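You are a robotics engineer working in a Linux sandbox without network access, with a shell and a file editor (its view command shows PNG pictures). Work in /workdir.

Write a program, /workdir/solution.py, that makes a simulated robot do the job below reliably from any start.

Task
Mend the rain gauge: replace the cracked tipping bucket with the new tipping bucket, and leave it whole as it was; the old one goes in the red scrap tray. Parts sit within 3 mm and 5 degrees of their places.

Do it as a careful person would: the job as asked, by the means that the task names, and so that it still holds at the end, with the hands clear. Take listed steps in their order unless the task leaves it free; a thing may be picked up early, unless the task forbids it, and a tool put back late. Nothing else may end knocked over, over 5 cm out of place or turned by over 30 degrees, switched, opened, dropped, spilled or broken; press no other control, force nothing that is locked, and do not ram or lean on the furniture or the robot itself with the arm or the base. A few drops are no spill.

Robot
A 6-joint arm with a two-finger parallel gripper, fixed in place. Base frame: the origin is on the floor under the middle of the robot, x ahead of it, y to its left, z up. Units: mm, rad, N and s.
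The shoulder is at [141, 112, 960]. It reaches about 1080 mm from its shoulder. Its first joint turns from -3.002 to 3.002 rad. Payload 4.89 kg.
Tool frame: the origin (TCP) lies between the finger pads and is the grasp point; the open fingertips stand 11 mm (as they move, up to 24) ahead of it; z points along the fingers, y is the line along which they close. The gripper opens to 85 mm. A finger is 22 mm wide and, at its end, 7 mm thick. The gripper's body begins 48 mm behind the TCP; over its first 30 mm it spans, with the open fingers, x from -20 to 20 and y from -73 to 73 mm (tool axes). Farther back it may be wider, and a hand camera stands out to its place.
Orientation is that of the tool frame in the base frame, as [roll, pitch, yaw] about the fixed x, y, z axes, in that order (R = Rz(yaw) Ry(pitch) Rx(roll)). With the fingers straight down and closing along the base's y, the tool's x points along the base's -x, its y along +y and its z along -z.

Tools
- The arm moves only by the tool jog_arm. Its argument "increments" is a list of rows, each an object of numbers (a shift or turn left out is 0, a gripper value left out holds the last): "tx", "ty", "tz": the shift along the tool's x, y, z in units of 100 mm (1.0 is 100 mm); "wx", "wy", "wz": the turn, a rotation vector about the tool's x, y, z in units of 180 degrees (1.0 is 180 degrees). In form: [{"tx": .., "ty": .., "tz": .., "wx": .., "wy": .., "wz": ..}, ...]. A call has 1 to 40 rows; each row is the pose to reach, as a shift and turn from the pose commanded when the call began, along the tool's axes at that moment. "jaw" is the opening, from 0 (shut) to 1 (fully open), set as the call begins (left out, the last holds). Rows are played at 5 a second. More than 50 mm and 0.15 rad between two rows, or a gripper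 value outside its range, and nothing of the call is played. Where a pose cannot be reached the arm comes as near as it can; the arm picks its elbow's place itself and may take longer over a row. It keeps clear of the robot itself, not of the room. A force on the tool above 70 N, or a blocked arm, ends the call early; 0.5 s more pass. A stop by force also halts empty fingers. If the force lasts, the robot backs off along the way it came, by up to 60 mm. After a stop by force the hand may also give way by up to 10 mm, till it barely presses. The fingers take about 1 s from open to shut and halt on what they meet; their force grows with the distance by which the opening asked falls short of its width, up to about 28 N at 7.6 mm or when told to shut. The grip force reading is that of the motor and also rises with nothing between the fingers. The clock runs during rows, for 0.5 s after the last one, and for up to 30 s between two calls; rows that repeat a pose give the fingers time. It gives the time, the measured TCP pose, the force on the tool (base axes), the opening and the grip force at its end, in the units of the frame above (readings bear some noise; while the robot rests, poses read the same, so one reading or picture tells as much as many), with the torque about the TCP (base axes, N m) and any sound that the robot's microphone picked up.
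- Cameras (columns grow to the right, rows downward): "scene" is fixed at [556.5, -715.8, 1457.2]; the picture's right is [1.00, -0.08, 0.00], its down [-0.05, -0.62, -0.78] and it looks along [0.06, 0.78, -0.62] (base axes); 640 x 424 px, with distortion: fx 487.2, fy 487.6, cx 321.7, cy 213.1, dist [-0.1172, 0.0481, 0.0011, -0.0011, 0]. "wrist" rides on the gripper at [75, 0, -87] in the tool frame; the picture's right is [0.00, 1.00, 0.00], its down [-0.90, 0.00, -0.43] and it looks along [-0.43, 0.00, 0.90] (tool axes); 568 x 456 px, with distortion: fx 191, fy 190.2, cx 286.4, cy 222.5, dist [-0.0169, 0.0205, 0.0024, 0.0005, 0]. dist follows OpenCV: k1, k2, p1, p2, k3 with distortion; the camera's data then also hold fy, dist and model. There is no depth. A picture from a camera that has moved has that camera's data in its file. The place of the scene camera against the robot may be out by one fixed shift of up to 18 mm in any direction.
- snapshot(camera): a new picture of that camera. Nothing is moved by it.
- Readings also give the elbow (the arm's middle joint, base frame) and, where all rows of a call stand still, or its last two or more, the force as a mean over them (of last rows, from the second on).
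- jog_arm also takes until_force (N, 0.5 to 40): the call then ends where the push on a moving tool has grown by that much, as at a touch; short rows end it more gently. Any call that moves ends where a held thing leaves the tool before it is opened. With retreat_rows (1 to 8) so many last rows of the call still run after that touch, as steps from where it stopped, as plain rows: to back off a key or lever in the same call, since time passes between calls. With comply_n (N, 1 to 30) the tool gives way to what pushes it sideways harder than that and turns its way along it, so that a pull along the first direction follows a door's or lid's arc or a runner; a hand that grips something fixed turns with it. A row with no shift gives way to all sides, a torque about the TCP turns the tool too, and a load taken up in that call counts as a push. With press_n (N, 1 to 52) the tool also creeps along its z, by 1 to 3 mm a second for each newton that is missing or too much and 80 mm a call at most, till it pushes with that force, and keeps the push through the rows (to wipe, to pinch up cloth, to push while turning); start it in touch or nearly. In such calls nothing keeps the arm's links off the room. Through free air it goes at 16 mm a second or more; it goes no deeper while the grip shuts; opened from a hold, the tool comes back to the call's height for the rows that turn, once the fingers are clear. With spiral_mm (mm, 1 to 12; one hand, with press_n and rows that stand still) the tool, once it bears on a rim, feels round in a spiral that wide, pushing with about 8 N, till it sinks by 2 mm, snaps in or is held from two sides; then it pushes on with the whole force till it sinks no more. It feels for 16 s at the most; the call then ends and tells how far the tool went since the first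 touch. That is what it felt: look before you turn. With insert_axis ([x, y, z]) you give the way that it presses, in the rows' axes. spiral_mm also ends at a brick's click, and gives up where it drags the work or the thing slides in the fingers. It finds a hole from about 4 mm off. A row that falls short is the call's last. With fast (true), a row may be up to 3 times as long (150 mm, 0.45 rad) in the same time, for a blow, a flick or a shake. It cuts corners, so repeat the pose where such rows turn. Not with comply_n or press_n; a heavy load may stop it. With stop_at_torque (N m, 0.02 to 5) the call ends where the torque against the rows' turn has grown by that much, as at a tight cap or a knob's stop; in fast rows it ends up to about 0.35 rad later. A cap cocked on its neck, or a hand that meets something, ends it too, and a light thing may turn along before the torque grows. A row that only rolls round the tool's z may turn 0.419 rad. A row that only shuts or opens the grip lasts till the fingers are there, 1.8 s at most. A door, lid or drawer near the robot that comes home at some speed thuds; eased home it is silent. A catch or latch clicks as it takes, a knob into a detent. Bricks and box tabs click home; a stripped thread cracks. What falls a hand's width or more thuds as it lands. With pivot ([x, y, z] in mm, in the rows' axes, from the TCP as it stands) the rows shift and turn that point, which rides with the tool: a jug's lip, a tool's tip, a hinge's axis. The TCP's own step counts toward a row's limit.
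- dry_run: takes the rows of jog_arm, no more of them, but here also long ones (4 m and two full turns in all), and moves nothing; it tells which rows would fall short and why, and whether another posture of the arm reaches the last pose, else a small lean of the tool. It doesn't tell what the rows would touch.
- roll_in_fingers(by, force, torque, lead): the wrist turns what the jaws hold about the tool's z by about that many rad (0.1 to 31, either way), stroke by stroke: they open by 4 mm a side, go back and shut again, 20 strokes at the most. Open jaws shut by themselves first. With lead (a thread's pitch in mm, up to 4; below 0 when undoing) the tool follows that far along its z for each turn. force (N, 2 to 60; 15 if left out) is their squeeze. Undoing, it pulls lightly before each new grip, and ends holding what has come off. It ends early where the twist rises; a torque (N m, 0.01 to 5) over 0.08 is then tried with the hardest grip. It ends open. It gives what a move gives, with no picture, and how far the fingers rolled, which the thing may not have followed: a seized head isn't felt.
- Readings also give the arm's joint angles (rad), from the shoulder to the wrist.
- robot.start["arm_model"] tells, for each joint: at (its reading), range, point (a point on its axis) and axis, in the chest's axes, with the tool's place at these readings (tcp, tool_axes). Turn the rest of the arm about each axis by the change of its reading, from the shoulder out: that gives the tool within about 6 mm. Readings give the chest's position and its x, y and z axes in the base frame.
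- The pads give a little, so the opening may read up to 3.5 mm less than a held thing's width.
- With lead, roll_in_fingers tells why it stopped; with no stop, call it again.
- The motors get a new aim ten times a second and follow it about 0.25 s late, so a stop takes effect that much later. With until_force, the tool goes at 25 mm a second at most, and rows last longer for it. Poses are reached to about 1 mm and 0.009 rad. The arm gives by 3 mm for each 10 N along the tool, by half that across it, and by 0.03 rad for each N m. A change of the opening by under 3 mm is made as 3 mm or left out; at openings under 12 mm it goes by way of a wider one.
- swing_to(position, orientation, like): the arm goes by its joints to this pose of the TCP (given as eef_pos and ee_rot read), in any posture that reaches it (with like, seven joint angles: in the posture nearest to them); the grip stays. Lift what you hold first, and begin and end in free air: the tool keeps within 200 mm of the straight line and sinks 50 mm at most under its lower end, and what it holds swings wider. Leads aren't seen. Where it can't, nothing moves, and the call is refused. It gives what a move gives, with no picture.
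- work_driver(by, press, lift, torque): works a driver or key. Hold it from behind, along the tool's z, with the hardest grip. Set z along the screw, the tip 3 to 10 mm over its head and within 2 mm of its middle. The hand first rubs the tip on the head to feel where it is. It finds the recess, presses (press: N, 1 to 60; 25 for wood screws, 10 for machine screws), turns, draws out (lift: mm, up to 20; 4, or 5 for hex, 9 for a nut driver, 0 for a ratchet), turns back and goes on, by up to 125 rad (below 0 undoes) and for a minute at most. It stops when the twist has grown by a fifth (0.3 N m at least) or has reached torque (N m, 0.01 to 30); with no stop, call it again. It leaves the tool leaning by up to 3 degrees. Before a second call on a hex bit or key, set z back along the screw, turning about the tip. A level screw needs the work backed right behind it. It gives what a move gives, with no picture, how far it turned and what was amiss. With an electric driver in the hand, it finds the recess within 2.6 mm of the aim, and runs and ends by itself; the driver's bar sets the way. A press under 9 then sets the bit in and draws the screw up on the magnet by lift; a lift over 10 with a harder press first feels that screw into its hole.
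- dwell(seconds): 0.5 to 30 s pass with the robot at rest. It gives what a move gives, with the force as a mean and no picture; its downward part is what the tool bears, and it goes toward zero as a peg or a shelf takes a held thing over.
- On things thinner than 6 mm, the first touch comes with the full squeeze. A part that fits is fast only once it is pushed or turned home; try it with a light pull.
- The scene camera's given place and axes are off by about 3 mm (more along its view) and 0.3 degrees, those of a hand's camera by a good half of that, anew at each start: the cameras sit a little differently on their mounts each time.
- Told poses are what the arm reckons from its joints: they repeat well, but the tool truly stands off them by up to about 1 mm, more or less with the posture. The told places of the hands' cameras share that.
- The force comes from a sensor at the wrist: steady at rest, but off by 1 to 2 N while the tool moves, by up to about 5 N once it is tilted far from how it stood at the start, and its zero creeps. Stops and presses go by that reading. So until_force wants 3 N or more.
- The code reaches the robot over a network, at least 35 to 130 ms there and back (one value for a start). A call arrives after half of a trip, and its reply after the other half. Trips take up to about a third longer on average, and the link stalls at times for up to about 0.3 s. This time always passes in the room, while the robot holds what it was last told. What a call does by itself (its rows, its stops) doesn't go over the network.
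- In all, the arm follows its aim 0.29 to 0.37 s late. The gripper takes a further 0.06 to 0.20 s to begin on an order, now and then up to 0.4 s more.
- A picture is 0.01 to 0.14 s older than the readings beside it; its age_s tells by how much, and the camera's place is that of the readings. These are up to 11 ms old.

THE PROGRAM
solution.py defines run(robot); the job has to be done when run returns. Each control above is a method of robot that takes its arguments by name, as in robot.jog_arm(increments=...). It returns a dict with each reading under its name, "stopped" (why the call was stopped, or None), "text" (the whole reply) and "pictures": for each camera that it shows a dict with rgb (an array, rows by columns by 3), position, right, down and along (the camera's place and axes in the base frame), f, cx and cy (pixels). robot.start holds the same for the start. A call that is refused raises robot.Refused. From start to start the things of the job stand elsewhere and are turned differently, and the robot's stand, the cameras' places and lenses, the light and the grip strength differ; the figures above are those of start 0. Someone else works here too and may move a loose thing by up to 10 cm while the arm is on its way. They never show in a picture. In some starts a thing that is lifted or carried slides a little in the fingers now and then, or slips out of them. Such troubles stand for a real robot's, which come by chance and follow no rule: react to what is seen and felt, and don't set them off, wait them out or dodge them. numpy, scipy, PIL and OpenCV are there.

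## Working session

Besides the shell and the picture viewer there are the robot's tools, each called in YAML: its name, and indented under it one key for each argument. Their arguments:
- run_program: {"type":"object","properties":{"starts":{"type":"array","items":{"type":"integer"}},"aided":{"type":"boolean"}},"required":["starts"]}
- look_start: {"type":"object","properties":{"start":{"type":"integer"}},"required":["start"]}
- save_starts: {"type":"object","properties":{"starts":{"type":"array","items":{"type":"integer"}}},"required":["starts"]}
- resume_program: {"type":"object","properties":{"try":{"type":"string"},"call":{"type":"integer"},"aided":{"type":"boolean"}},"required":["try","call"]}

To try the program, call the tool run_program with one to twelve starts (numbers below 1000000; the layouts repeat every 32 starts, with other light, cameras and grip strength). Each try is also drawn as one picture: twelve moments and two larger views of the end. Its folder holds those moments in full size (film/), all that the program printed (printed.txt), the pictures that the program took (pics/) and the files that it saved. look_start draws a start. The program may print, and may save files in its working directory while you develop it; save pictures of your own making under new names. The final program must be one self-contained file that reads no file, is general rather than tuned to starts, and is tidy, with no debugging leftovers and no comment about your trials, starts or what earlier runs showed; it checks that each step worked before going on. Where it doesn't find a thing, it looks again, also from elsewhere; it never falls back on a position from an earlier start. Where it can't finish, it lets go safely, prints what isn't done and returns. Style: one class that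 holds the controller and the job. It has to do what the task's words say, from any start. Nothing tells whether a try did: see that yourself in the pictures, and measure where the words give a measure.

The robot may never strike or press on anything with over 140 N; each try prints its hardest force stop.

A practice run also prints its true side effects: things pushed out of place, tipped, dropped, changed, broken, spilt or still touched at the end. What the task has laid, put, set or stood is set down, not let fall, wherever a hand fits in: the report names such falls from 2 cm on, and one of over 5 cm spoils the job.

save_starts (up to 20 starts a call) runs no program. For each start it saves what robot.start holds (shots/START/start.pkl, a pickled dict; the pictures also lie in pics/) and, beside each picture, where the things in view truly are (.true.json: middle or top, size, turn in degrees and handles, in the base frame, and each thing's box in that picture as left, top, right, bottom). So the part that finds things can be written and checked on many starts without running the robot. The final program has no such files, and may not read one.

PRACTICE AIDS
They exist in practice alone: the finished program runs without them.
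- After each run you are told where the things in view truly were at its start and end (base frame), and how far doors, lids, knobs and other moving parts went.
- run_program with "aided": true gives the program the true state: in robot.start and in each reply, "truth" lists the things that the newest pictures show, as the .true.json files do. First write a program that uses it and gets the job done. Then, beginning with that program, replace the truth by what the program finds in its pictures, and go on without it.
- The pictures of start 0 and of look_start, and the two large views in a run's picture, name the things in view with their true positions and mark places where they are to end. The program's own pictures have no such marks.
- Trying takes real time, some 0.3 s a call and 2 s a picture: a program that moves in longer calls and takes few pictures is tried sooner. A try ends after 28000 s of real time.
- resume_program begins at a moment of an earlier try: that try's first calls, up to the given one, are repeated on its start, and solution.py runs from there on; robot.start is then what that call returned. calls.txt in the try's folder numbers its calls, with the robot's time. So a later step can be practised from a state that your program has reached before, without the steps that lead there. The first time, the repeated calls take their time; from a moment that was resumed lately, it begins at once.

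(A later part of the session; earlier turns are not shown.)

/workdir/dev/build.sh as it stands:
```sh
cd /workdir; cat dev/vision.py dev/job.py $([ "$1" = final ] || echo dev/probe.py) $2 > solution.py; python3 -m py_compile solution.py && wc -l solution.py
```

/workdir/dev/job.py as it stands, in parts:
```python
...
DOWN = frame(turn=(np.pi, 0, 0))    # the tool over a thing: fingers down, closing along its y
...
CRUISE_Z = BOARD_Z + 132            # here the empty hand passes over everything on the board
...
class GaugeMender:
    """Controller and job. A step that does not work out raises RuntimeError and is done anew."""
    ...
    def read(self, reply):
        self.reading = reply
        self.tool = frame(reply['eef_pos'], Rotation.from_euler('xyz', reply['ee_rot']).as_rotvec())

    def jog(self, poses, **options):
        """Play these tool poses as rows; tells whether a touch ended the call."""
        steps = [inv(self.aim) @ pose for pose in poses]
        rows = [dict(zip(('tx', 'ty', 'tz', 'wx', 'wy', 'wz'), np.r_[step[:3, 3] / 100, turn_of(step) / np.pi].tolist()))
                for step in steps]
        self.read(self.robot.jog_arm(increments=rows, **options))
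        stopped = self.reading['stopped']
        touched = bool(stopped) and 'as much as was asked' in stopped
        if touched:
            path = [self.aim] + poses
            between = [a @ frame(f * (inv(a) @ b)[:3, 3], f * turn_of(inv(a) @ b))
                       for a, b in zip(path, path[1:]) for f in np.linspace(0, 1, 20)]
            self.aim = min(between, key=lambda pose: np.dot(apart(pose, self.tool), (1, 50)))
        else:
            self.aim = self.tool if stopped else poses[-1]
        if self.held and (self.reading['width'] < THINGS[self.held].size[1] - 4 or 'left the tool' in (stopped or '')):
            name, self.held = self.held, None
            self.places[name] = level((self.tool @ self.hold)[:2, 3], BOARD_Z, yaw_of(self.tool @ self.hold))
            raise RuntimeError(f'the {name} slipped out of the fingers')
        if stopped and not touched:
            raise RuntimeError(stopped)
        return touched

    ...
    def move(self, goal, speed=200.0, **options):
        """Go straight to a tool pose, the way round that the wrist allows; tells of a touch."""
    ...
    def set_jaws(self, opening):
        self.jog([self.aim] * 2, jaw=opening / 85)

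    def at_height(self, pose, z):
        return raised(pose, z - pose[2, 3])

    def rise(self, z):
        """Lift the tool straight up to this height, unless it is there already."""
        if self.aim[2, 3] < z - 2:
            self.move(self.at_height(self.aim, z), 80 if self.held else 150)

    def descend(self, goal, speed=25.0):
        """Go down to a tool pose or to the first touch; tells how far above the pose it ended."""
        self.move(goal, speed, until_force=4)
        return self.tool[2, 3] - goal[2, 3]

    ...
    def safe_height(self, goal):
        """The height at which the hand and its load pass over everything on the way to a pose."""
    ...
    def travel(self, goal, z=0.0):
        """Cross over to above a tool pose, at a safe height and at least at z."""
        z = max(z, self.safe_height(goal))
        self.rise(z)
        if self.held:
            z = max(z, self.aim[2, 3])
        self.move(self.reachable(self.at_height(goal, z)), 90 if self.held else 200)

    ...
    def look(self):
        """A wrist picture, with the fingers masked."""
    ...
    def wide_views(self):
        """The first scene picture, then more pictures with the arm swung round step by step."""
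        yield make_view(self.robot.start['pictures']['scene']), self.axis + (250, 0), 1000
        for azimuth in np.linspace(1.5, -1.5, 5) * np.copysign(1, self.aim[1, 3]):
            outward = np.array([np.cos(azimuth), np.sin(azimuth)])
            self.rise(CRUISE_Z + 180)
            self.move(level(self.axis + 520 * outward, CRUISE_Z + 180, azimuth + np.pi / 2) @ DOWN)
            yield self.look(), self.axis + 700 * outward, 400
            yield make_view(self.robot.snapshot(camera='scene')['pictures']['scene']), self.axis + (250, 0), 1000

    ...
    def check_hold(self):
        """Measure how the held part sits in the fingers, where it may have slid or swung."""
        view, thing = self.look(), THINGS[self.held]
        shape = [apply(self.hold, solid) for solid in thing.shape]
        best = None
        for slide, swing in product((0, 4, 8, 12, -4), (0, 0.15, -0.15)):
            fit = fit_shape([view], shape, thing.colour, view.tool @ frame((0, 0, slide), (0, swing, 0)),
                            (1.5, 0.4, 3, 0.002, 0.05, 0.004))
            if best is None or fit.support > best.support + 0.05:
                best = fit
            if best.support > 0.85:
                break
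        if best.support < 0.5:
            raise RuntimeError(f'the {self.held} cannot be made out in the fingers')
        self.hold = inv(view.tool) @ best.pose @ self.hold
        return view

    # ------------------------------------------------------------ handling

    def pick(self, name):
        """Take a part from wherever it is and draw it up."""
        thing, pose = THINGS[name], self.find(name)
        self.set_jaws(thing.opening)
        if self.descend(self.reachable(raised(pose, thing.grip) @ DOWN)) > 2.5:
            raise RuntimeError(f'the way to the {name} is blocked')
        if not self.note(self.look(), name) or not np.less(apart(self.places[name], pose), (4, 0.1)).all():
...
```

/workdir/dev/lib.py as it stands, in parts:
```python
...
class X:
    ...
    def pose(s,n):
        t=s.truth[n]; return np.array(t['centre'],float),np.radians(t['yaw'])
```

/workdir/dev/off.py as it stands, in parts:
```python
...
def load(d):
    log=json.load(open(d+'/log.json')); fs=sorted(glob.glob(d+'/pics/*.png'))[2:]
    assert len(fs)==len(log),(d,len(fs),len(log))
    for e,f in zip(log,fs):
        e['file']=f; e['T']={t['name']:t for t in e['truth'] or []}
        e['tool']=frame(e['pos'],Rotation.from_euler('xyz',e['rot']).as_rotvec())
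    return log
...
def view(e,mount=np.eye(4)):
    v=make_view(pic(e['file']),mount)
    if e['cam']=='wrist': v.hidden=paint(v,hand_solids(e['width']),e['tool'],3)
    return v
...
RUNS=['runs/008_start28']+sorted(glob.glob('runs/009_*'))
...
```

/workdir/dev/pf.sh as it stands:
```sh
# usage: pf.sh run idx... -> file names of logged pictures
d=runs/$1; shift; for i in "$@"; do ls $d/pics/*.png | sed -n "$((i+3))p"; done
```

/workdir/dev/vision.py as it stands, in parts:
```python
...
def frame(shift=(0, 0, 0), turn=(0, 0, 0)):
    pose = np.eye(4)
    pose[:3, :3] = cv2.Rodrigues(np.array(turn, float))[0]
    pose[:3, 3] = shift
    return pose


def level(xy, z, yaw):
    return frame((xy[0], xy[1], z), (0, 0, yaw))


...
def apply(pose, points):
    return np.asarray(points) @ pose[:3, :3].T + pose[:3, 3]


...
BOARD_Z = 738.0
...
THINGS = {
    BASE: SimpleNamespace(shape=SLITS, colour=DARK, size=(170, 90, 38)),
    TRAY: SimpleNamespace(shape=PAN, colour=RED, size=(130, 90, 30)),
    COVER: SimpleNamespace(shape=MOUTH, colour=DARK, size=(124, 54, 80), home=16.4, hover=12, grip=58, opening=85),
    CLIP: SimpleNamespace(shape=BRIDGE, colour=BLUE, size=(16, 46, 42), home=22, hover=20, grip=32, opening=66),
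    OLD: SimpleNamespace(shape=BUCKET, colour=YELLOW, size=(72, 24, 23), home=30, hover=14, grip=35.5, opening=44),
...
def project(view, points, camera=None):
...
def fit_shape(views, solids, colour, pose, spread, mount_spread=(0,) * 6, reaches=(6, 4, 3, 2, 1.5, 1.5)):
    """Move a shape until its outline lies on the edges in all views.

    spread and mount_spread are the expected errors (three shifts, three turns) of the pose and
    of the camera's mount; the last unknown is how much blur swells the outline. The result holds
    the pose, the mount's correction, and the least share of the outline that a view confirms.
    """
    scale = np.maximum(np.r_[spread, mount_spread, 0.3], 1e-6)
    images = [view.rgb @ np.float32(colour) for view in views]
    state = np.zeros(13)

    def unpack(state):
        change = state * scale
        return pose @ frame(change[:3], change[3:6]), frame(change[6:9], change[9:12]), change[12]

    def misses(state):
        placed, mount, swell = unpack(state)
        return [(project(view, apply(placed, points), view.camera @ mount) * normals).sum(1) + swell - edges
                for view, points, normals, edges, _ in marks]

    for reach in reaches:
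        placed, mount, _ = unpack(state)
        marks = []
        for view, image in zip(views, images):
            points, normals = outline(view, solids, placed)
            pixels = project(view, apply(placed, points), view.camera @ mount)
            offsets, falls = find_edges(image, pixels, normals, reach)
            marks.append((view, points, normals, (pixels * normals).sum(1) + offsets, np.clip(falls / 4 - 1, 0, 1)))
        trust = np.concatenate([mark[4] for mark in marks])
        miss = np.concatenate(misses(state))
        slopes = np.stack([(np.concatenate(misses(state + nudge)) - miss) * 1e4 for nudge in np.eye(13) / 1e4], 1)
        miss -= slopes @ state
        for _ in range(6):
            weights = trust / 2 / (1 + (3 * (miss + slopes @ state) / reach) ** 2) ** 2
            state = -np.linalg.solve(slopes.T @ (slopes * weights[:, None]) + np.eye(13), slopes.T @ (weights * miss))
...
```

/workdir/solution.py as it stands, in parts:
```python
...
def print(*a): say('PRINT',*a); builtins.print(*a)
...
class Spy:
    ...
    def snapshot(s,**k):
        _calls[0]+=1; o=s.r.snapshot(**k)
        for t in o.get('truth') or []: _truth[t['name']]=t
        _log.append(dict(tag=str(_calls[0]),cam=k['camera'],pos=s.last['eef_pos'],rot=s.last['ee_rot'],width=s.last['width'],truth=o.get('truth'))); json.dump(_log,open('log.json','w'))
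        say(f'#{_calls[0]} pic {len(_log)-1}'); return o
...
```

```bash
cd /workdir && cat > /tmp/x.py <<'E'

def run(robot):
    g=GaugeMender(robot)
    print(robot.start['text'])
    for goal in (level((1200,-127),1012,0)@DOWN, level((120,0),1012,0)@DOWN):
        n=30; a=g.aim
        rows=[frame((goal[:3,3]-a[:3,3])*k/n)@a for k in range(1,n+1)]
        g.jog(rows); print(g.reading['text'], g.reading['stopped'], list(g.reading))
        g.aim=g.tool
        g.jog([g.aim]*2); print(g.reading['text'])
        g.aim=g.tool
        g.jog([frame((-30 if goal[0,3]>1000 else 30,0,0))@g.aim]*2); print(g.reading['text'])
        g.aim=g.tool
E
cat dev/vision.py dev/job.py /tmp/x.py > solution.py
```

```text
(no output)
```

run_program:
  starts: [0]
  aided: true

```text
start 0: the program ran to its end; ended at 15 s after 6 calls; force stops 0; side effects: none; picture: runs/016_start0/film.png
truly, at the start (base frame, mm): rain gauge base middle [607.0, 126.0, 757.0], turned -69.0 degrees; new tipping bucket middle [759.0, -230.0, 749.0], turned -40.0 degrees; funnel cover middle [607.0, 126.0, 794.0], turned -69.0 degrees; scrap top [742.0, 1.0, 742.0], turned -173.0 degrees; grey kit board middle [617.0, 16.0, 734.0], turned -45.0 degrees; red scrap tray middle [742.0, 1.0, 753.0], turned -173.0 degrees
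truly, at the end (base frame, mm): rain gauge base middle [607.0, 126.0, 757.0], turned -69.0 degrees; new tipping bucket middle [759.0, -230.0, 749.0], turned -40.0 degrees; funnel cover middle [607.0, 126.0, 794.0], turned -69.0 degrees; scrap top [742.0, 1.0, 742.0], turned -173.0 degrees; grey kit board middle [617.0, 16.0, 734.0], turned -45.0 degrees
.141]
contact_force: [-0.3, -0.1, 0.4]
mean force: [-0.26, -0.27, 0.37]
ft_torque: [0.0, -0.03, 0.0]
width: 85.2
grasp_force: 0.1
joint angles: [-0.3, 1.182, 0.0, 0.045, 1.23, 1.571, -0.3]
elbow: [438.0, -109.9, 1120.9]
joints allow a turn about the tool's z of: [3.316, -2.618]
chest position: [-0.1, -0.1, 960.1]
chest axes: [[1.0, 0.0, 0.0], [0.0, 1.0, 0.0], [0.0, 0.0, 1.0]]
time_s: 6.9
eef_pos: [894.1, -126.9, 1011.7]
ee_rot: [3.142, 0.002, 3.141]
contact_force: [0.6, -0.1, 0.5]
ft_torque: [-0.02, 0.09, -0.01]
width: 85.2
grasp_force: 0.1
joint angles: [-0.311, 0.937, 0.0, 0.525, 1.466, 1.571, -0.311]
elbow: [388.0, -98.0, 1211.1]
joints allow a turn about the tool's z of: [3.316, -2.618]
chest position: [-0.1, -0.1, 960.1]
chest axes: [[1.0, 0.0, 0.0], [0.0, 1.0, 0.0], [0.0, 0.0, 1.0]]
time_s: 12.8
eef_pos: [242.3, -20.4, 1010.6]
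ee_rot: [-3.14, 0.003, 3.141]
contact_force: [-0.1, -0.2, 0.2]
ft_torque: [0.03, -0.02, 0.0]
width: 85.2
grasp_force: 0.1
joint angles: [-0.934, -1.018, 0.0, 2.412, 1.396, 1.569, -0.932]
elbow: [-149.9, 295.1, 1183.0]
out of reach, approached as far as the arm can: row 26 (row 26: the arm would meet the robot's body; short by 19.0 mm and 0.0 rad)
joints allow a turn about the tool's z of: [1.92, 0.0]
chest position: [-0.1, -0.1, 960.1]
chest axes: [[1.0, 0.0, 0.0], [0.0, 1.0, 0.0], [0.0, 0.0, 1.0]] None ['stopped', 'text', 'time_s', 'eef_pos', 'ee_rot', 'contact_force', 'ft_torque', 'width', 'grasp_force', 'joint angles', 'elbow', 'out of reach, approached as far as the arm can', "joints allow a turn about the tool's z of", 'chest position', 'chest axes', 'truth', 'pictures']
time_s: 14.0
eef_pos: [242.3, -20.3, 1010.5]
ee_rot: [-3.14, 0.002, 3.141]
contact_force: [-0.1, -0.1, 0.0]
mean force: [0.07, -0.08, 0.07]
ft_torque: [0.02, -0.01, 0.0]
width: 85.2
grasp_force: 0.0
joint angles: [-0.93, -1.016, 0.0, 2.412, 1.398, 1.571, -0.93]
elbow: [-150.2, 294.0, 1183.9]
joints allow a turn about the tool's z of: [1.92, 0.0]
chest position: [-0.1, -0.1, 960.1]
chest axes: [[1.0, 0.0, 0.0], [0.0, 1.0, 0.0], [0.0, 0.0, 1.0]]
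time_s: 15.1
eef_pos: [272.2, -20.6, 1010.8]
ee_rot: [-3.14, 0.002, 3.14]
contact_force: [-0.3, 0.4, 0.2]
ft_torque: [-0.09, -0.04, 0.0]
width: 85.2
grasp_force: 0.1
joint angles: [-0.775, -0.874, 0.0, 2.395, 1.522, 1.571, -0.773]
elbow: [-168.0, 233.0, 1233.1]
joints allow a turn about the tool's z of: [3.84, -2.269]
chest position: [-0.1, -0.1, 960.1]
chest axes: [[1.0, 0.0, 0.0], [0.0, 1.0, 0.0], [0.0, 0.0, 1.0]]
```

```bash
cd /workdir && python3 - <<'E'
import re
p='dev/vision.py'; s=open(p).read()
s=s.replace("np.r_[spread, mount_spread, 0.3]","np.r_[spread, mount_spread, 0.5]")
s=s.replace("""        placed, mount, _ = unpack(state)
        marks = []""","""        placed, mount, swell = unpack(state)
        marks = []""")
s=s.replace("pixels = project(view, apply(placed, points), view.camera @ mount)\n            offsets","pixels = project(view, apply(placed, points), view.camera @ mount) + swell * normals\n            offsets")
open(p,'w').write(s)
p='dev/job.py'; s=open(p).read()
s=s.replace("""        stopped = self.reading['stopped']
        touched""","""        stopped = self.reading['stopped'] or ('a pose is out of reach' if 'out of reach' in self.reading['text'] else '')
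        touched""")
s=s.replace("touched = bool(stopped) and 'as much as was asked' in stopped","touched = 'as much as was asked' in stopped")
s=s.replace("'left the tool' in (stopped or '')","'left the tool' in stopped")
s=s.replace("""        z = max(z, self.safe_height(goal))
        self.rise(z)
""","""        here, there = (complex(*pose[:2, 3] - self.axis) for pose in (self.aim, goal))
        if abs(np.angle(there) - np.angle(here)) > 1.2:
            halfway = np.exp((np.log(here) + np.log(there)) / 2)
            self.travel(frame((*self.axis + (halfway.real, halfway.imag) - self.aim[:2, 3], 0)) @ self.aim, z)
        z = max(z, self.safe_height(goal))
        self.rise(z)
""")
s=s.replace("""            self.rise(CRUISE_Z + 180)
            self.move(level(self.axis + 520 * outward, CRUISE_Z + 180, azimuth + np.pi / 2) @ DOWN)
""","""            self.travel(level(self.axis + 520 * outward, 0, azimuth + np.pi / 2) @ DOWN, CRUISE_Z + 180)
""")
a=s.index("        view, thing = self.look(), THINGS[self.held]\n        shape = [apply(self.hold"); b=s.index("    # ------------------------------------------------------------ handling")
s=s[:a]+"""        view, thing = self.look(), THINGS[self.held]
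        pinch = frame((0, 0, 0.68 * thing.size[2]))
        shape = [apply(inv(pinch), solid) for solid in thing.shape]
        best = None
        for slide, swing in product((0, -4, -8, -12, 4), (0, 0.15, -0.15)):
            guess = view.tool @ self.hold @ pinch @ frame((0, 0, slide), (0, swing, 0))
            fit = fit_shape([view], shape, thing.colour, guess, (1, 0.4, 3, 0.002, 0.05, 0.004))
            if best is None or fit.support > max(best.support + 0.1, 0.8):
                best = fit
            if best.support > 0.85:
                break
        if best.support > 0.7:
            self.hold = inv(view.tool) @ best.pose @ inv(pinch)

"""+s[b:]
open(p,'w').write(s)
E
cat > /tmp/a.py <<'E'
from off import *
# in-hand accuracy on old data
print([e['tag'] for e in load(RUNS[1])])
E
PYTHONPATH=$PYTHONPATH:dev python3 /tmp/a.py; sh dev/build.sh
```

```text
['survey', 'survey', 'side cover', 'high funnel cover', 'look funnel cover', 'at funnel cover', 'gripped funnel cover', 'lifted funnel cover', 'lost', 'lost', 'lost open']
892 solution.py
```

run_program:
  starts: [32,33,34,35,36,37,38,39,40,41,42,43]
  aided: true

```text
start 32: the program ran to its end; ended at 256 s after 136 calls; force stops 0; side effects: none; picture: runs/017_start32/film.png
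truly, at the start (base frame, mm): rain gauge base middle [607.0, 126.0, 757.0], turned -69.0 degrees; new tipping bucket middle [759.0, -230.0, 749.0], turned -40.0 degrees; funnel cover middle [607.0, 126.0, 794.0], turned -69.0 degrees; scrap top [742.0, 1.0, 742.0], turned -173.0 degrees; grey kit board middle [617.0, 16.0, 734.0], turned -45.0 degrees; red scrap tray middle [742.0, 1.0, 753.0], turned -173.0 degrees; leaflet middle [814.0, 277.0, 863.0], turned -54.0 degrees
truly, at the end (base frame, mm): rain gauge base middle [607.0, 126.0, 757.0], turned -69.0 degrees; funnel cover middle [607.0, 126.0, 794.0], turned -69.0 degrees; cracked tipping bucket middle [741.0, 2.0, 753.0], turned 10.0 degrees; scrap top [742.0, 1.0, 742.0], turned -173.0 degrees; grey kit board middle [617.0, 16.0, 734.0], turned -45.0 degrees; red scrap tray middle [742.0, 1.0, 753.0], turned -173.0 degrees; leaflet middle [814.0, 277.0, 863.0], turned -54.0 degrees; thumb nut middle [423.0, 451.0, 737.0], turned -45.0 degrees; shield roof middle [351.0, 419.0, 738.0], turned -45.0 degrees; solar cell middle [444.0, 515.0, 735.0], turned -45.0 degrees
The rain gauge is mended.

start 33: the program ran to its end; ended at 260 s after 140 calls; force stops 0; side effects: none; picture: runs/017_start33/film.png
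truly, at the start (base frame, mm): rain gauge base middle [748.0, -488.0, 757.0], turned 162.0 degrees; new tipping bucket middle [608.0, -557.0, 749.0], turned 72.0 degrees; funnel cover middle [748.0, -488.0, 794.0], turned 162.0 degrees; scrap top [398.0, -542.0, 742.0], turned -180.0 degrees; grey kit board middle [658.0, -451.0, 734.0], turned -180.0 degrees; red scrap tray middle [398.0, -542.0, 753.0], turned -180.0 degrees
truly, at the end (base frame, mm): rain gauge base middle [748.0, -488.0, 757.0], turned 162.0 degrees; funnel cover middle [748.0, -488.0, 794.0], turned 162.0 degrees; cracked tipping bucket middle [396.0, -543.0, 753.0], turned 180.0 degrees; scrap top [398.0, -542.0, 742.0], turned -180.0 degrees; grey kit board middle [658.0, -451.0, 734.0], turned -180.0 degrees; leaflet middle [674.0, -762.0, 863.0], turned 177.0 degrees; red scrap tray middle [398.0, -542.0, 753.0], turned -180.0 degrees; thumb nut middle [1120.0, -618.0, 737.0], turned 180.0 degrees; shield roof middle [1148.0, -545.0, 738.0], turned 180.0 degrees
The rain gauge is mended.

start 34: the program ran to its end; ended at 245 s after 134 calls; force stops 0; side effects: none; picture: runs/017_start34/film.png
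truly, at the start (base frame, mm): rain gauge base middle [340.0, 693.0, 757.0], turned -145.0 degrees; new tipping bucket middle [318.0, 487.0, 749.0], turned -53.0 degrees; funnel cover middle [340.0, 693.0, 794.0], turned -145.0 degrees; scrap top [497.0, 462.0, 742.0], turned -90.0 degrees
truly, at the end (base frame, mm): rain gauge base middle [340.0, 693.0, 757.0], turned -145.0 degrees; funnel cover middle [340.0, 693.0, 794.0], turned -145.0 degrees; cracked tipping bucket middle [498.0, 459.0, 753.0], turned -91.0 degrees; scrap top [497.0, 462.0, 742.0], turned -90.0 degrees; grey kit board middle [407.0, 721.0, 734.0], turned -90.0 degrees; red scrap tray middle [497.0, 462.0, 753.0], turned -90.0 degrees; leaflet middle [716.0, 721.0, 863.0], turned -89.0 degrees
The rain gauge is mended.

start 35: the program ran to its end; ended at 259 s after 141 calls; force stops 0; side effects: none; picture: runs/017_start35/film.png
truly, at the start (base frame, mm): rain gauge base middle [318.0, 834.0, 757.0], turned -87.0 degrees; new tipping bucket middle [343.0, 643.0, 749.0], turned 14.0 degrees; funnel cover middle [318.0, 834.0, 794.0], turned -87.0 degrees; scrap top [473.0, 922.0, 742.0], turned 174.0 degrees
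truly, at the end (base frame, mm): rain gauge base middle [318.0, 834.0, 757.0], turned -87.0 degrees; funnel cover middle [318.0, 834.0, 794.0], turned -87.0 degrees; cracked tipping bucket middle [466.0, 907.0, 753.0], turned 170.0 degrees; scrap top [472.0, 914.0, 742.0], turned 173.0 degrees; grey kit board middle [398.0, 875.0, 734.0], turned -90.0 degrees; red scrap tray middle [472.0, 914.0, 753.0], turned 173.0 degrees; leaflet middle [698.0, 796.0, 863.0], turned -90.0 degrees
The rain gauge is mended.

start 36: the program ran to its end; ended at 251 s after 143 calls; force stops 0; side effects: none; picture: runs/017_start36/film.png
truly, at the start (base frame, mm): rain gauge base middle [688.0, -614.0, 757.0], turned 178.0 degrees; new tipping bucket middle [417.0, -500.0, 749.0], turned 162.0 degrees; funnel cover middle [688.0, -614.0, 794.0], turned 178.0 degrees; scrap top [389.0, -594.0, 742.0], turned -180.0 degrees; blue plug middle [200.0, -574.0, 736.0], turned -90.0 degrees; red plug middle [172.0, -613.0, 736.0], turned -90.0 degrees; yellow plug middle [200.0, -652.0, 736.0], turned -90.0 degrees; logger switch middle [-60.0, -777.0, 815.0], slid to 0.0 (shut 0.0, open 22.0); green plug middle [170.0, -691.0, 735.0], turned -90.0 degrees
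truly, at the end (base frame, mm): rain gauge base middle [688.0, -615.0, 757.0], turned 178.0 degrees; funnel cover middle [688.0, -615.0, 794.0], turned 178.0 degrees; cracked tipping bucket middle [387.0, -593.0, 753.0], turned 180.0 degrees; scrap top [389.0, -594.0, 742.0], turned -180.0 degrees; grey kit board middle [649.0, -503.0, 734.0], turned -180.0 degrees; leaflet middle [611.0, -805.0, 863.0], turned 177.0 degrees; red scrap tray middle [389.0, -594.0, 753.0], turned -180.0 degrees
truly, parts that move: logger switch slides from 0 (shut) to 22 (open) mm: 0 at the start, 0 to 0 on the way, 0 at the end
The rain gauge is mended.

start 37: the program ran to its end; ended at 251 s after 138 calls; force stops 0; side effects: none; picture: runs/017_start37/film.png
truly, at the start (base frame, mm): rain gauge base middle [378.0, 668.0, 757.0], turned -94.0 degrees; new tipping bucket middle [377.0, 476.0, 749.0], turned -94.0 degrees; funnel cover middle [378.0, 668.0, 794.0], turned -94.0 degrees; scrap top [488.0, 465.0, 742.0], turned -90.0 degrees
truly, at the end (base frame, mm): rain gauge base middle [378.0, 668.0, 757.0], turned -94.0 degrees; funnel cover middle [378.0, 668.0, 794.0], turned -94.0 degrees; cracked tipping bucket middle [488.0, 462.0, 753.0], turned -90.0 degrees; grey kit board middle [398.0, 725.0, 734.0], turned -90.0 degrees; red scrap tray middle [488.0, 465.0, 753.0], turned -90.0 degrees; leaflet middle [706.0, 682.0, 863.0], turned -87.0 degrees; blue plug middle [474.0, 250.0, 736.0], turned 0.0 degrees
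The rain gauge is mended.

start 38: the program ran to its end; ended at 241 s after 136 calls; force stops 0; side effects: none; picture: runs/017_start38/film.png
truly, at the start (base frame, mm): rain gauge base middle [817.0, -400.0, 757.0], turned 132.0 degrees; new tipping bucket middle [673.0, -437.0, 749.0], turned -109.0 degrees; funnel cover middle [817.0, -400.0, 794.0], turned 132.0 degrees; scrap top [615.0, -538.0, 742.0], turned 180.0 degrees; blue plug middle [400.0, -524.0, 736.0], turned -90.0 degrees; red scrap tray middle [615.0, -538.0, 753.0], turned 180.0 degrees; red plug middle [372.0, -563.0, 736.0], turned -90.0 degrees
truly, at the end (base frame, mm): rain gauge base middle [817.0, -400.0, 757.0], turned 132.0 degrees; funnel cover middle [817.0, -400.0, 794.0], turned 132.0 degrees; cracked tipping bucket middle [613.0, -538.0, 753.0], turned 180.0 degrees; scrap top [615.0, -538.0, 742.0], turned -180.0 degrees; grey kit board middle [875.0, -448.0, 734.0], turned -180.0 degrees; red scrap tray middle [615.0, -538.0, 753.0], turned -180.0 degrees; leaflet middle [843.0, -765.0, 863.0], turned 178.0 degrees
The rain gauge is mended.

start 39: the program ran to its end; ended at 219 s after 141 calls; force stops 0; side effects: none; picture: runs/017_start39/film.png
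truly, at the start (base frame, mm): rain gauge base middle [355.0, 789.0, 757.0], turned -79.0 degrees; new tipping bucket middle [320.0, 568.0, 749.0], turned -9.0 degrees; funnel cover middle [355.0, 789.0, 794.0], turned -79.0 degrees; scrap top [486.0, 554.0, 742.0], turned -91.0 degrees; blue plug middle [474.0, 350.0, 736.0], turned 0.0 degrees; red plug middle [513.0, 322.0, 736.0], turned 0.0 degrees
truly, at the end (base frame, mm): rain gauge base middle [355.0, 789.0, 757.0], turned -79.0 degrees; new tipping bucket middle [320.0, 568.0, 749.0], turned -9.0 degrees; pivot clip middle [317.0, 645.0, 746.0], turned 110.0 degrees; funnel cover middle [498.0, 737.0, 778.0], turned -90.0 degrees; cracked tipping bucket middle [355.0, 789.0, 779.0], turned -79.0 degrees; scrap top [486.0, 554.0, 742.0], turned -91.0 degrees; grey kit board middle [400.0, 816.0, 734.0], turned -91.0 degrees; red scrap tray middle [486.0, 554.0, 753.0], turned -91.0 degrees; leaflet middle [713.0, 806.0, 863.0], turned -89.0 degrees
Trouble: the pivot clip slipped out of the fingers.
Trouble: the pivot clip is nowhere to be seen.
Trouble: the pivot clip is nowhere to be seen.
Trouble: the pivot clip is nowhere to be seen.
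Trouble: the pivot clip is nowhere to be seen.
Trouble: the pivot clip is nowhere to be seen.
Not done: take off the pivot clip; put the cracked bucket in the tray; put in the new bucket; put back the pivot clip; put back the funnel cover.

start 40: the program ran to its end; ended at 247 s after 137 calls; force stops 0; side effects: none; picture: runs/017_start40/film.png
truly, at the start (base frame, mm): rain gauge base middle [764.0, -440.0, 757.0], turned 165.0 degrees; new tipping bucket middle [458.0, -364.0, 749.0], turned -136.0 degrees; funnel cover middle [764.0, -440.0, 794.0], turned 165.0 degrees; scrap top [572.0, -548.0, 742.0], turned -92.0 degrees
truly, at the end (base frame, mm): rain gauge base middle [764.0, -440.0, 757.0], turned 165.0 degrees; funnel cover middle [764.0, -440.0, 794.0], turned 165.0 degrees; cracked tipping bucket middle [572.0, -547.0, 753.0], turned 90.0 degrees; scrap top [572.0, -548.0, 742.0], turned -92.0 degrees; grey kit board middle [708.0, -501.0, 734.0], turned 179.0 degrees; red scrap tray middle [572.0, -548.0, 753.0], turned -92.0 degrees; leaflet middle [652.0, -813.0, 863.0], turned 177.0 degrees
The rain gauge is mended.

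start 41: the program ran to its end; ended at 245 s after 140 calls; force stops 0; side effects: none; picture: runs/017_start41/film.png
truly, at the start (base frame, mm): rain gauge base middle [488.0, 623.0, 757.0], turned -85.0 degrees; new tipping bucket middle [298.0, 441.0, 749.0], turned 83.0 degrees; funnel cover middle [488.0, 623.0, 794.0], turned -85.0 degrees; scrap top [488.0, 415.0, 742.0], turned -90.0 degrees; grey kit board middle [398.0, 675.0, 734.0], turned -90.0 degrees
truly, at the end (base frame, mm): rain gauge base middle [489.0, 624.0, 757.0], turned -85.0 degrees; funnel cover middle [489.0, 624.0, 794.0], turned -85.0 degrees; cracked tipping bucket middle [488.0, 413.0, 753.0], turned -90.0 degrees; scrap top [488.0, 415.0, 742.0], turned -90.0 degrees; grey kit board middle [398.0, 675.0, 734.0], turned -90.0 degrees; leaflet middle [709.0, 619.0, 863.0], turned -92.0 degrees; red scrap tray middle [488.0, 415.0, 753.0], turned -90.0 degrees; blue plug middle [474.0, 200.0, 736.0], turned 0.0 degrees; yellow plug middle [552.0, 200.0, 736.0], turned 0.0 degrees
The rain gauge is mended.

start 42: the program ran to its end; ended at 292 s after 144 calls; force stops 0; side effects: none; picture: runs/017_start42/film.png
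truly, at the start (base frame, mm): rain gauge base middle [823.0, -430.0, 757.0], turned -140.0 degrees; new tipping bucket middle [667.0, -404.0, 749.0], turned 95.0 degrees; funnel cover middle [823.0, -430.0, 794.0], turned -140.0 degrees; scrap top [615.0, -588.0, 742.0], turned 180.0 degrees; blue plug middle [400.0, -574.0, 736.0], turned -90.0 degrees
truly, at the end (base frame, mm): rain gauge base middle [822.0, -430.0, 757.0], turned -140.0 degrees; funnel cover middle [822.0, -430.0, 794.0], turned -140.0 degrees; grey kit board middle [875.0, -498.0, 734.0], turned 180.0 degrees; red scrap tray middle [615.0, -588.0, 753.0], turned -180.0 degrees; leaflet middle [800.0, -823.0, 863.0], turned -180.0 degrees
Trouble: the views of the gauge disagree.
The rain gauge is mended.

start 43: the program ran to its end; ended at 265 s after 148 calls; force stops 0; side effects: none; picture: runs/017_start43/film.png
truly, at the start (base frame, mm): rain gauge base middle [776.0, -411.0, 757.0], turned 159.0 degrees; new tipping bucket middle [567.0, -399.0, 749.0], turned -60.0 degrees; funnel cover middle [776.0, -411.0, 794.0], turned 159.0 degrees; scrap top [556.0, -535.0, 742.0], turned -180.0 degrees; red plug middle [322.0, -563.0, 736.0], turned -90.0 degrees; blue plug middle [350.0, -524.0, 736.0], turned -90.0 degrees; logger switch middle [90.0, -727.0, 815.0], slid to 0.0 (shut 0.0, open 22.0); yellow plug middle [350.0, -602.0, 736.0], turned -90.0 degrees; green plug middle [320.0, -641.0, 735.0], turned -90.0 degrees
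truly, at the end (base frame, mm): rain gauge base middle [776.0, -411.0, 757.0], turned 159.0 degrees; funnel cover middle [776.0, -411.0, 794.0], turned 159.0 degrees; cracked tipping bucket middle [554.0, -535.0, 753.0], turned -180.0 degrees; scrap top [556.0, -535.0, 742.0], turned -180.0 degrees; grey kit board middle [816.0, -444.0, 734.0], turned -180.0 degrees; red scrap tray middle [556.0, -535.0, 753.0], turned -180.0 degrees; leaflet middle [873.0, -747.0, 863.0], turned -179.0 degrees
truly, parts that move: logger switch slides from 0 (shut) to 22 (open) mm: 0 at the start, 0 to 0 on the way, 0 at the end
The rain gauge is mended.
```

```bash
cd /workdir && cat > dev/sum.py <<'E'
import sys,re,glob
for d in sorted(glob.glob('runs/'+sys.argv[1]+'*')):
    L=open(d+'/trace.txt').read().split('\n'); out=[]; fits=[]; step=''; na=0
    for i,l in enumerate(L):
        s=l.strip()
        if s.startswith('fit'): fits.append(float(s.split()[1])); continue
        if s.startswith('HOLD'):
            m=re.match(r'HOLD (\w)\w* (\w+) \[(.*?)\] \[(.*?)\]',s); p=list(map(float,m[3].split())); r=list(map(float,m[4].split()))
            out.append(f"{m[1]}{p[0]:+.1f},{p[2]:.1f},{r[1]:+.1f}({max(fits):.2f}{'*' if len(fits)>1 else ''})")
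        if s.startswith('SPOT') and fits and max(fits)<0.8: out.append(f"[{s.split()[2]} {max(fits):.2f}]")
        if s.startswith('PRESSED'): out.append('P'+re.sub(r'\s+',' ',s.split(None,3)[3])+'\n    ')
        if s.startswith('PRINT T'): out.append('!!'+s[15:])
        if s.startswith('align'):
            n=0
            while L[i+1+n].startswith(l[:len(l)-len(s)]+'  '): n+=1
            out.append(f'A{n}')
        if s.startswith('put_in new'): out.append('\n    ')
        if not s.startswith('#'): fits=[]
    print(d[5:],' '.join(out).rstrip())
E
python3 dev/sum.py 017; grep -B8 -A3 disagree runs/017_start42/trace.txt | cut -c1-200
```

```text
017_start32 f+0.1,58.8,+0.2(1.00) p-0.1,32.5,-0.1(0.90) c+0.5,34.9,+0.7(0.91) 
     n-0.2,35.8,+0.2(0.96) n-0.3,35.9,+0.2(0.95) n-0.3,36.0,+0.2(0.88) A1 p-0.1,32.6,+0.0(0.97) p-0.1,32.5,+0.1(0.93) p-0.1,32.4,-0.2(0.89) A1 PTrue gap -0.2 [-3.6 -0.6 10.8]
     f-0.5,58.4,-0.0(1.00) f-0.5,58.4,-0.0(1.00) f-0.5,58.5,-0.0(1.00) A1 PTrue gap -0.5 [-4.3 0.6 25.5]
     !!gauge is mended.
017_start33 f-0.1,58.5,-0.1(1.00) p+0.5,32.3,-0.1(0.90) c+0.7,35.1,+0.8(0.93) 
     [bucket 0.77] n-0.5,35.5,-0.4(0.99) n-0.6,35.5,-0.3(0.94) n-0.6,35.5,-0.2(0.99) A3 p+0.0,32.4,+0.0(0.99) p-0.1,32.5,+0.1(0.94) p-0.1,32.5,+0.0(0.93) A2 PTrue gap -0.2 [-2.5 3.5 16.1]
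     f+0.5,58.7,+0.2(1.00) f+0.4,58.7,+0.2(1.00) f+0.3,58.6,+0.1(1.00) A3 PTrue gap -0.8 [-2.4 1.5 17.4]
     !!gauge is mended.
017_start34 f-0.2,58.6,+0.1(1.00) p+0.6,31.2,+0.3(0.89) c-0.1,35.6,+1.3(0.93) 
     [bucket 0.70] n+0.1,35.5,+0.0(0.79*) n-0.2,35.6,+0.3(0.95) n-0.3,35.9,+0.2(0.93) A4 p+0.7,32.2,+0.0(0.90) p+0.4,32.2,-0.5(0.93) p+0.4,32.2,-0.8(0.94) A1 PTrue gap 0.2 [-0.1 -1.3 4.7]
     f-0.1,58.8,+0.1(1.00) f-0.3,58.7,-0.0(1.00) f-0.4,58.6,-0.1(1.00) A1 PTrue gap -0.7 [-0.5 -0.1 14.7]
     !!gauge is mended.
017_start35 f-0.3,58.7,-0.0(1.00) p+0.3,32.3,+0.1(0.90) c+0.1,34.9,+0.7(0.97) 
     [bucket 0.78] n-0.5,36.0,-0.0(1.00) n-0.4,35.9,+0.0(1.00) n-0.3,35.7,+0.2(0.96) A5 p-0.2,32.2,-0.3(0.95) p-0.3,32.3,-0.3(0.92) p-0.2,32.1,-0.4(0.93) A3 PTrue gap 0.3 [1.2 0. 7.6]
     f+0.1,57.7,-0.1(1.00) f-0.1,57.7,-0.2(1.00) f-0.2,57.6,-0.2(1.00) A1 PTrue gap -0.4 [-1. -3.3 23.6]
     !!gauge is mended.
017_start36 f-0.4,58.6,+0.3(1.00) p-0.4,31.9,-0.3(0.90) c+0.4,34.6,+0.8(0.93) 
     [bucket 0.69] n+0.6,35.5,+0.1(0.81*) n+0.4,35.7,+0.0(1.00) n+0.4,35.8,+0.2(0.97) A1 p+0.2,32.4,-0.2(0.93) p+0.0,32.6,-0.1(0.93) p-0.1,32.7,-0.5(0.94) A3 PTrue gap -0.5 [-1.4 1.5 10. ]
     f-0.5,58.5,-0.1(1.00) f-0.7,58.4,-0.2(1.00) f-0.8,58.4,-0.3(1.00) A1 PTrue gap -1.1 [-1.3 0.9 23.7]
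     !!gauge is mended.
017_start37 f+0.2,59.1,-0.1(1.00) p-0.0,32.8,-0.1(0.92) c+0.3,35.2,+0.7(0.97) 
     n+0.3,35.4,+0.4(0.99) n+0.1,35.6,+0.3(0.99) n+0.2,35.6,+0.3(0.99) A1 p-0.1,32.3,-0.5(0.95) p-0.5,32.5,-0.7(0.94) p-0.6,32.6,-0.7(0.94) A5 PTrue gap -0.0 [-1.5 0.8 14.5]
     f-0.7,58.0,-0.3(1.00) f-0.7,58.0,-0.3(1.00) f-0.7,58.0,-0.3(1.00) A1 PTrue gap -0.4 [-1.6 -2.9 15.4]
     !!gauge is mended.
017_start38 f+0.1,58.7,+0.1(1.00) p-0.1,32.5,-0.0(0.90) c+0.1,35.2,+1.1(0.96) 
     n+0.6,34.9,+0.8(0.99) n+0.8,34.6,+1.0(0.99) n+0.9,34.5,+0.9(1.00) A1 p+0.1,31.9,-0.2(0.94) p-0.0,32.1,-0.0(0.91) p-0.1,32.1,-0.3(0.94) A1 PTrue gap 0.1 [-0.8 0.8 8.6]
     f+0.5,57.9,+0.2(1.00) f+0.5,57.8,+0.1(1.00) f+0.5,57.8,+0.1(1.00) A2 PTrue gap -0.3 [-2.3 2.1 19.1]
     !!gauge is mended.
017_start39 f-0.1,58.7,+0.1(1.00) p+0.2,31.5,-0.4(0.92) !!the pivot clip slipped out of the fingers. [clip 0.00] [clip 0.00] [clip 0.12] [clip 0.10] [clip 0.38] [clip 0.12] [clip 0.00] [clip 0.41] [clip 0.08] [clip 0.00] !!the pivot clip is nowhere to be seen. [clip 0.01] [clip 0.03] [clip 0.13] [clip 0.06] [clip 0.38] [clip 0.12] [clip 0.00] [clip 0.39] [clip 0.08] [clip 0.00] !!the pivot clip is nowhere to be seen. [clip 0.01] [clip 0.03] [clip 0.10] [clip 0.07] [clip 0.39] [clip 0.12] [clip 0.00] [clip 0.39] [clip 0.12] [clip 0.00] !!the pivot clip is nowhere to be seen. [clip 0.00] [clip 0.03] [clip 0.11] [clip 0.07] [clip 0.28] [clip 0.08] [clip 0.00] [clip 0.36] [clip 0.08] [clip 0.00] !!the pivot clip is nowhere to be seen. [clip 0.00] [clip 0.03] [clip 0.09] [clip 0.07] [clip 0.39] [clip 0.08] [clip 0.00] [clip 0.39] [clip 0.08] [clip 0.00] !!the pivot clip is nowhere to be seen.
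017_start40 f-0.4,59.1,+0.3(1.00) p+0.3,32.3,-0.1(0.90) c+0.4,34.8,+1.3(0.97) 
     n+0.1,36.0,+0.4(0.95) n+0.1,36.0,+0.5(0.97) n+0.1,36.1,+0.6(0.93) A1 p-0.1,32.5,-0.1(0.94) p-0.3,32.8,+0.1(0.93) p-0.5,32.9,-0.3(0.93) A1 PTrue gap -0.2 [-1.6 1.2 10.2]
     f-0.3,59.2,+0.6(1.00) f-0.5,59.0,+0.4(1.00) f-0.7,59.0,+0.3(1.00) A5 PTrue gap -0.4 [-0.6 -0.9 13.2]
     !!gauge is mended.
017_start41 f+0.1,58.5,-0.1(1.00) p-0.4,32.4,+0.2(0.92) c+0.4,34.8,+0.9(0.96) 
     n-0.0,35.9,-0.1(0.84*) n+0.0,35.8,+0.0(1.00) n+0.1,35.7,+0.2(0.93) A5 p+0.0,32.0,-0.2(0.97) p-0.2,32.1,-0.6(0.92) p-0.0,32.1,-0.1(0.93) A1 PTrue gap -0.0 [-1.6 -0.3 10. ]
     f-0.2,58.4,-0.3(1.00) f-0.2,58.4,-0.3(1.00) f-0.2,58.4,-0.3(1.00) A3 PTrue gap -0.4 [-3.4 -3.5 18.2]
     !!gauge is mended.
017_start42 !!the views of the gauge disagree. f-0.1,59.2,+0.1(1.00) p+0.3,33.2,+0.0(0.83*) c+0.6,35.4,+0.9(0.93) 
     [bucket 0.73] [bucket 0.60] n-0.1,35.7,-0.1(0.60*) n-0.7,35.1,+0.4(0.99) n-0.9,35.7,+0.1(0.96) A2 p-0.7,31.8,+0.0(0.98) p-1.1,31.8,-0.9(0.94) p-1.0,31.7,-1.0(0.93) A3 PTrue gap 0.4 [-3.3 -0.4 10.8]
     f-0.6,58.4,+0.4(1.00) f-0.7,58.4,+0.3(1.00) f-0.7,58.4,+0.3(1.00) A1 PTrue gap -1.1 [-0.9 0.6 15.2]
     !!gauge is mended.
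017_start43 f-0.3,59.2,-0.1(1.00) p-0.2,32.6,-0.1(0.91) c+0.5,35.3,+1.0(0.88) 
     [bucket 0.74] n+0.3,35.8,+0.1(0.79*) n-0.2,36.2,-0.1(1.00) n-0.4,36.7,-0.0(0.93) A2 p+0.3,32.7,+0.4(0.95) p+0.3,33.1,+1.3(0.95) p-0.2,33.0,-0.3(0.92) A1 PFalse gap 11.6 [-1.9 0.1 14.4]
     p-0.4,32.9,-0.7(0.98) p-0.4,32.9,-0.9(0.92) A1 PTrue gap -0.0 [-0.5 1.9 11. ]
     f-0.5,59.0,-0.3(1.00) f-0.6,59.0,-0.4(1.00) f-0.7,58.9,-0.5(1.00) A2 PTrue gap -0.5 [-3.2 2. 22.4]
     !!gauge is mended.
    fit 0.95 <665.5,-402.5,738.0 y95.1 t0.0>
  SPOT new bucket <665.5,-402.5,738.0 y95.1 t0.0> TRUE [667.0, -404.0, 749.0] z[738.0, 761.0] y95.0 t0
  calibrate view
    #3 t=17.7 <817.5,-426.8,880.6 y130.5 t0.2v> e=[-0.02 -0.07  0.6 ] F=[-0.3, -0.7, 0.4] w=85.2 g=0.0  
    #4 pic 1
    #5 t=22.0 <817.6,-427.0,880.5 y-139.6 t0.1v> e=[ 0.08 -0.27  0.5 ] F=[0.2, -0.6, 0.3] w=85.2 g=0.0  
    #6 pic 2
      fit 0.70 <822.4,-429.4,754.4 y-139.5 t0.0>
PRINT Trouble: the views of the gauge disagree.
recover
survey
  #7 t=35.3 <817.7,-426.5,1020.3 y-139.7 t0.1v> e=[0.18 0.23 0.3 ] F=[0.3, -0.5, 0.2] w=85.2 g=0.1  
```

```bash
cd /workdir; cat > /tmp/x.py <<'E'

def run(robot):
    g=GaugeMender(robot)
    P=level((560,-40),BOARD_Z+120,np.radians(-45))@DOWN
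    g.move(P); g.set_jaws(46)
    for a in (0,35,45,55,65,-45,-55,-62):
        Q=P@frame(turn=(0,-np.radians(a),0))
        g.move(Q); g.descend(g.at_height(Q,BOARD_Z),15)
        cam=apply(g.tool,[75,0,-87])
        print(a,'tcp over board',round(g.tool[2,3]-BOARD_Z,1),'cam',round(cam[2]-BOARD_Z,1),g.reading['contact_force'],g.reading['ft_torque'],g.reading['joint angles'])
        robot.snapshot(camera='scene')
        g.move(Q)
E
cat dev/vision.py dev/job.py /tmp/x.py > solution.py
```

```text
(no output)
```

run_program:
  starts: [0]
  aided: true

```text
start 0: the program crashed; ended at 107 s after 33 calls; force stops 0; side effects: none; picture: runs/018_start0/film.png
truly, at the start (base frame, mm): rain gauge base middle [607.0, 126.0, 757.0], turned -69.0 degrees; new tipping bucket middle [759.0, -230.0, 749.0], turned -40.0 degrees; funnel cover middle [607.0, 126.0, 794.0], turned -69.0 degrees; scrap top [742.0, 1.0, 742.0], turned -173.0 degrees; grey kit board middle [617.0, 16.0, 734.0], turned -45.0 degrees; red scrap tray middle [742.0, 1.0, 753.0], turned -173.0 degrees
truly, at the end (base frame, mm): rain gauge base middle [607.0, 126.0, 757.0], turned -69.0 degrees; new tipping bucket middle [759.0, -230.0, 749.0], turned -40.0 degrees; funnel cover middle [607.0, 126.0, 794.0], turned -69.0 degrees; scrap top [742.0, 1.0, 742.0], turned -173.0 degrees; grey kit board middle [617.0, 16.0, 734.0], turned -45.0 degrees; red scrap tray middle [742.0, 1.0, 753.0], turned -173.0 degrees; leaflet middle [814.0, 277.0, 863.0], turned -54.0 degrees
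0 tcp over board 22.5 cam 109.3 [-0.4, -0.4, 0.7] [0.02, -0.07, 0.0] [-0.351, 0.456, 0.0, 2.159, 2.613, 1.571, -2.709]
35 tcp over board 24.4 cam 52.6 [0.2, 0.0, 1.9] [0.01, -0.06, 0.03] [-0.447, 0.628, 0.0, 1.766, 1.812, 1.381, -2.861]
45 tcp over board 23.6 cam 32.1 [-0.3, 0.2, 2.3] [-0.07, -0.11, 0.04] [-0.464, 0.717, 0.0, 1.646, 1.604, 1.346, -2.911]
55 tcp over board 23.6 cam 12.1 [-1.1, 0.8, 3.3] [-0.17, -0.28, 0.01] [-0.476, 0.815, 0.0, 1.518, 1.396, 1.321, -2.962]
65 tcp over board 42.7 cam 12.4 [-0.8, 1.2, 4.4] [-0.27, -0.37, 0.1] [-0.485, 0.881, 0.0, 1.4, 1.173, 1.302, -3.009]
-45 tcp over board 23.9 cam 138.5 [-0.9, -0.3, 1.1] [-0.04, -0.09, 0.16] [-0.141, 0.78, 0.0, 2.395, 3.848, 2.009, -2.649]
-55 tcp over board 22.0 cam 133.3 [-1.1, -0.2, 1.5] [-0.03, -0.08, 0.18] [-0.094, 0.935, 0.0, 2.361, 4.129, 2.122, -2.697]
Traceback (most recent call last):
  File "solution.py", line 843, in run
    g.move(Q); g.descend(g.at_height(Q,BOARD_Z),15)
               ~~~~~~~~~^^^^^^^^^^^^^^^^^^^^^^^^^^^
  File "solution.py", line 475, in descend
    self.move(goal, speed, until_force=4)
    ~~~~~~~~~^^^^^^^^^^^^^^^^^^^^^^^^^^^^
  File "solution.py", line 455, in move
    if self.jog(poses[first:first + 40], **options):
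       ~~~~~~~~^^^^^^^^^^^^^^^^^^^^^^^^^^^^^^^^^^^^
  File "solution.py", line 418, in jog
    raise RuntimeError(stopped)
RuntimeError: stopped in row 39: the arm was blocked (forearm on something outside); the commanded pose is now the measured one
```

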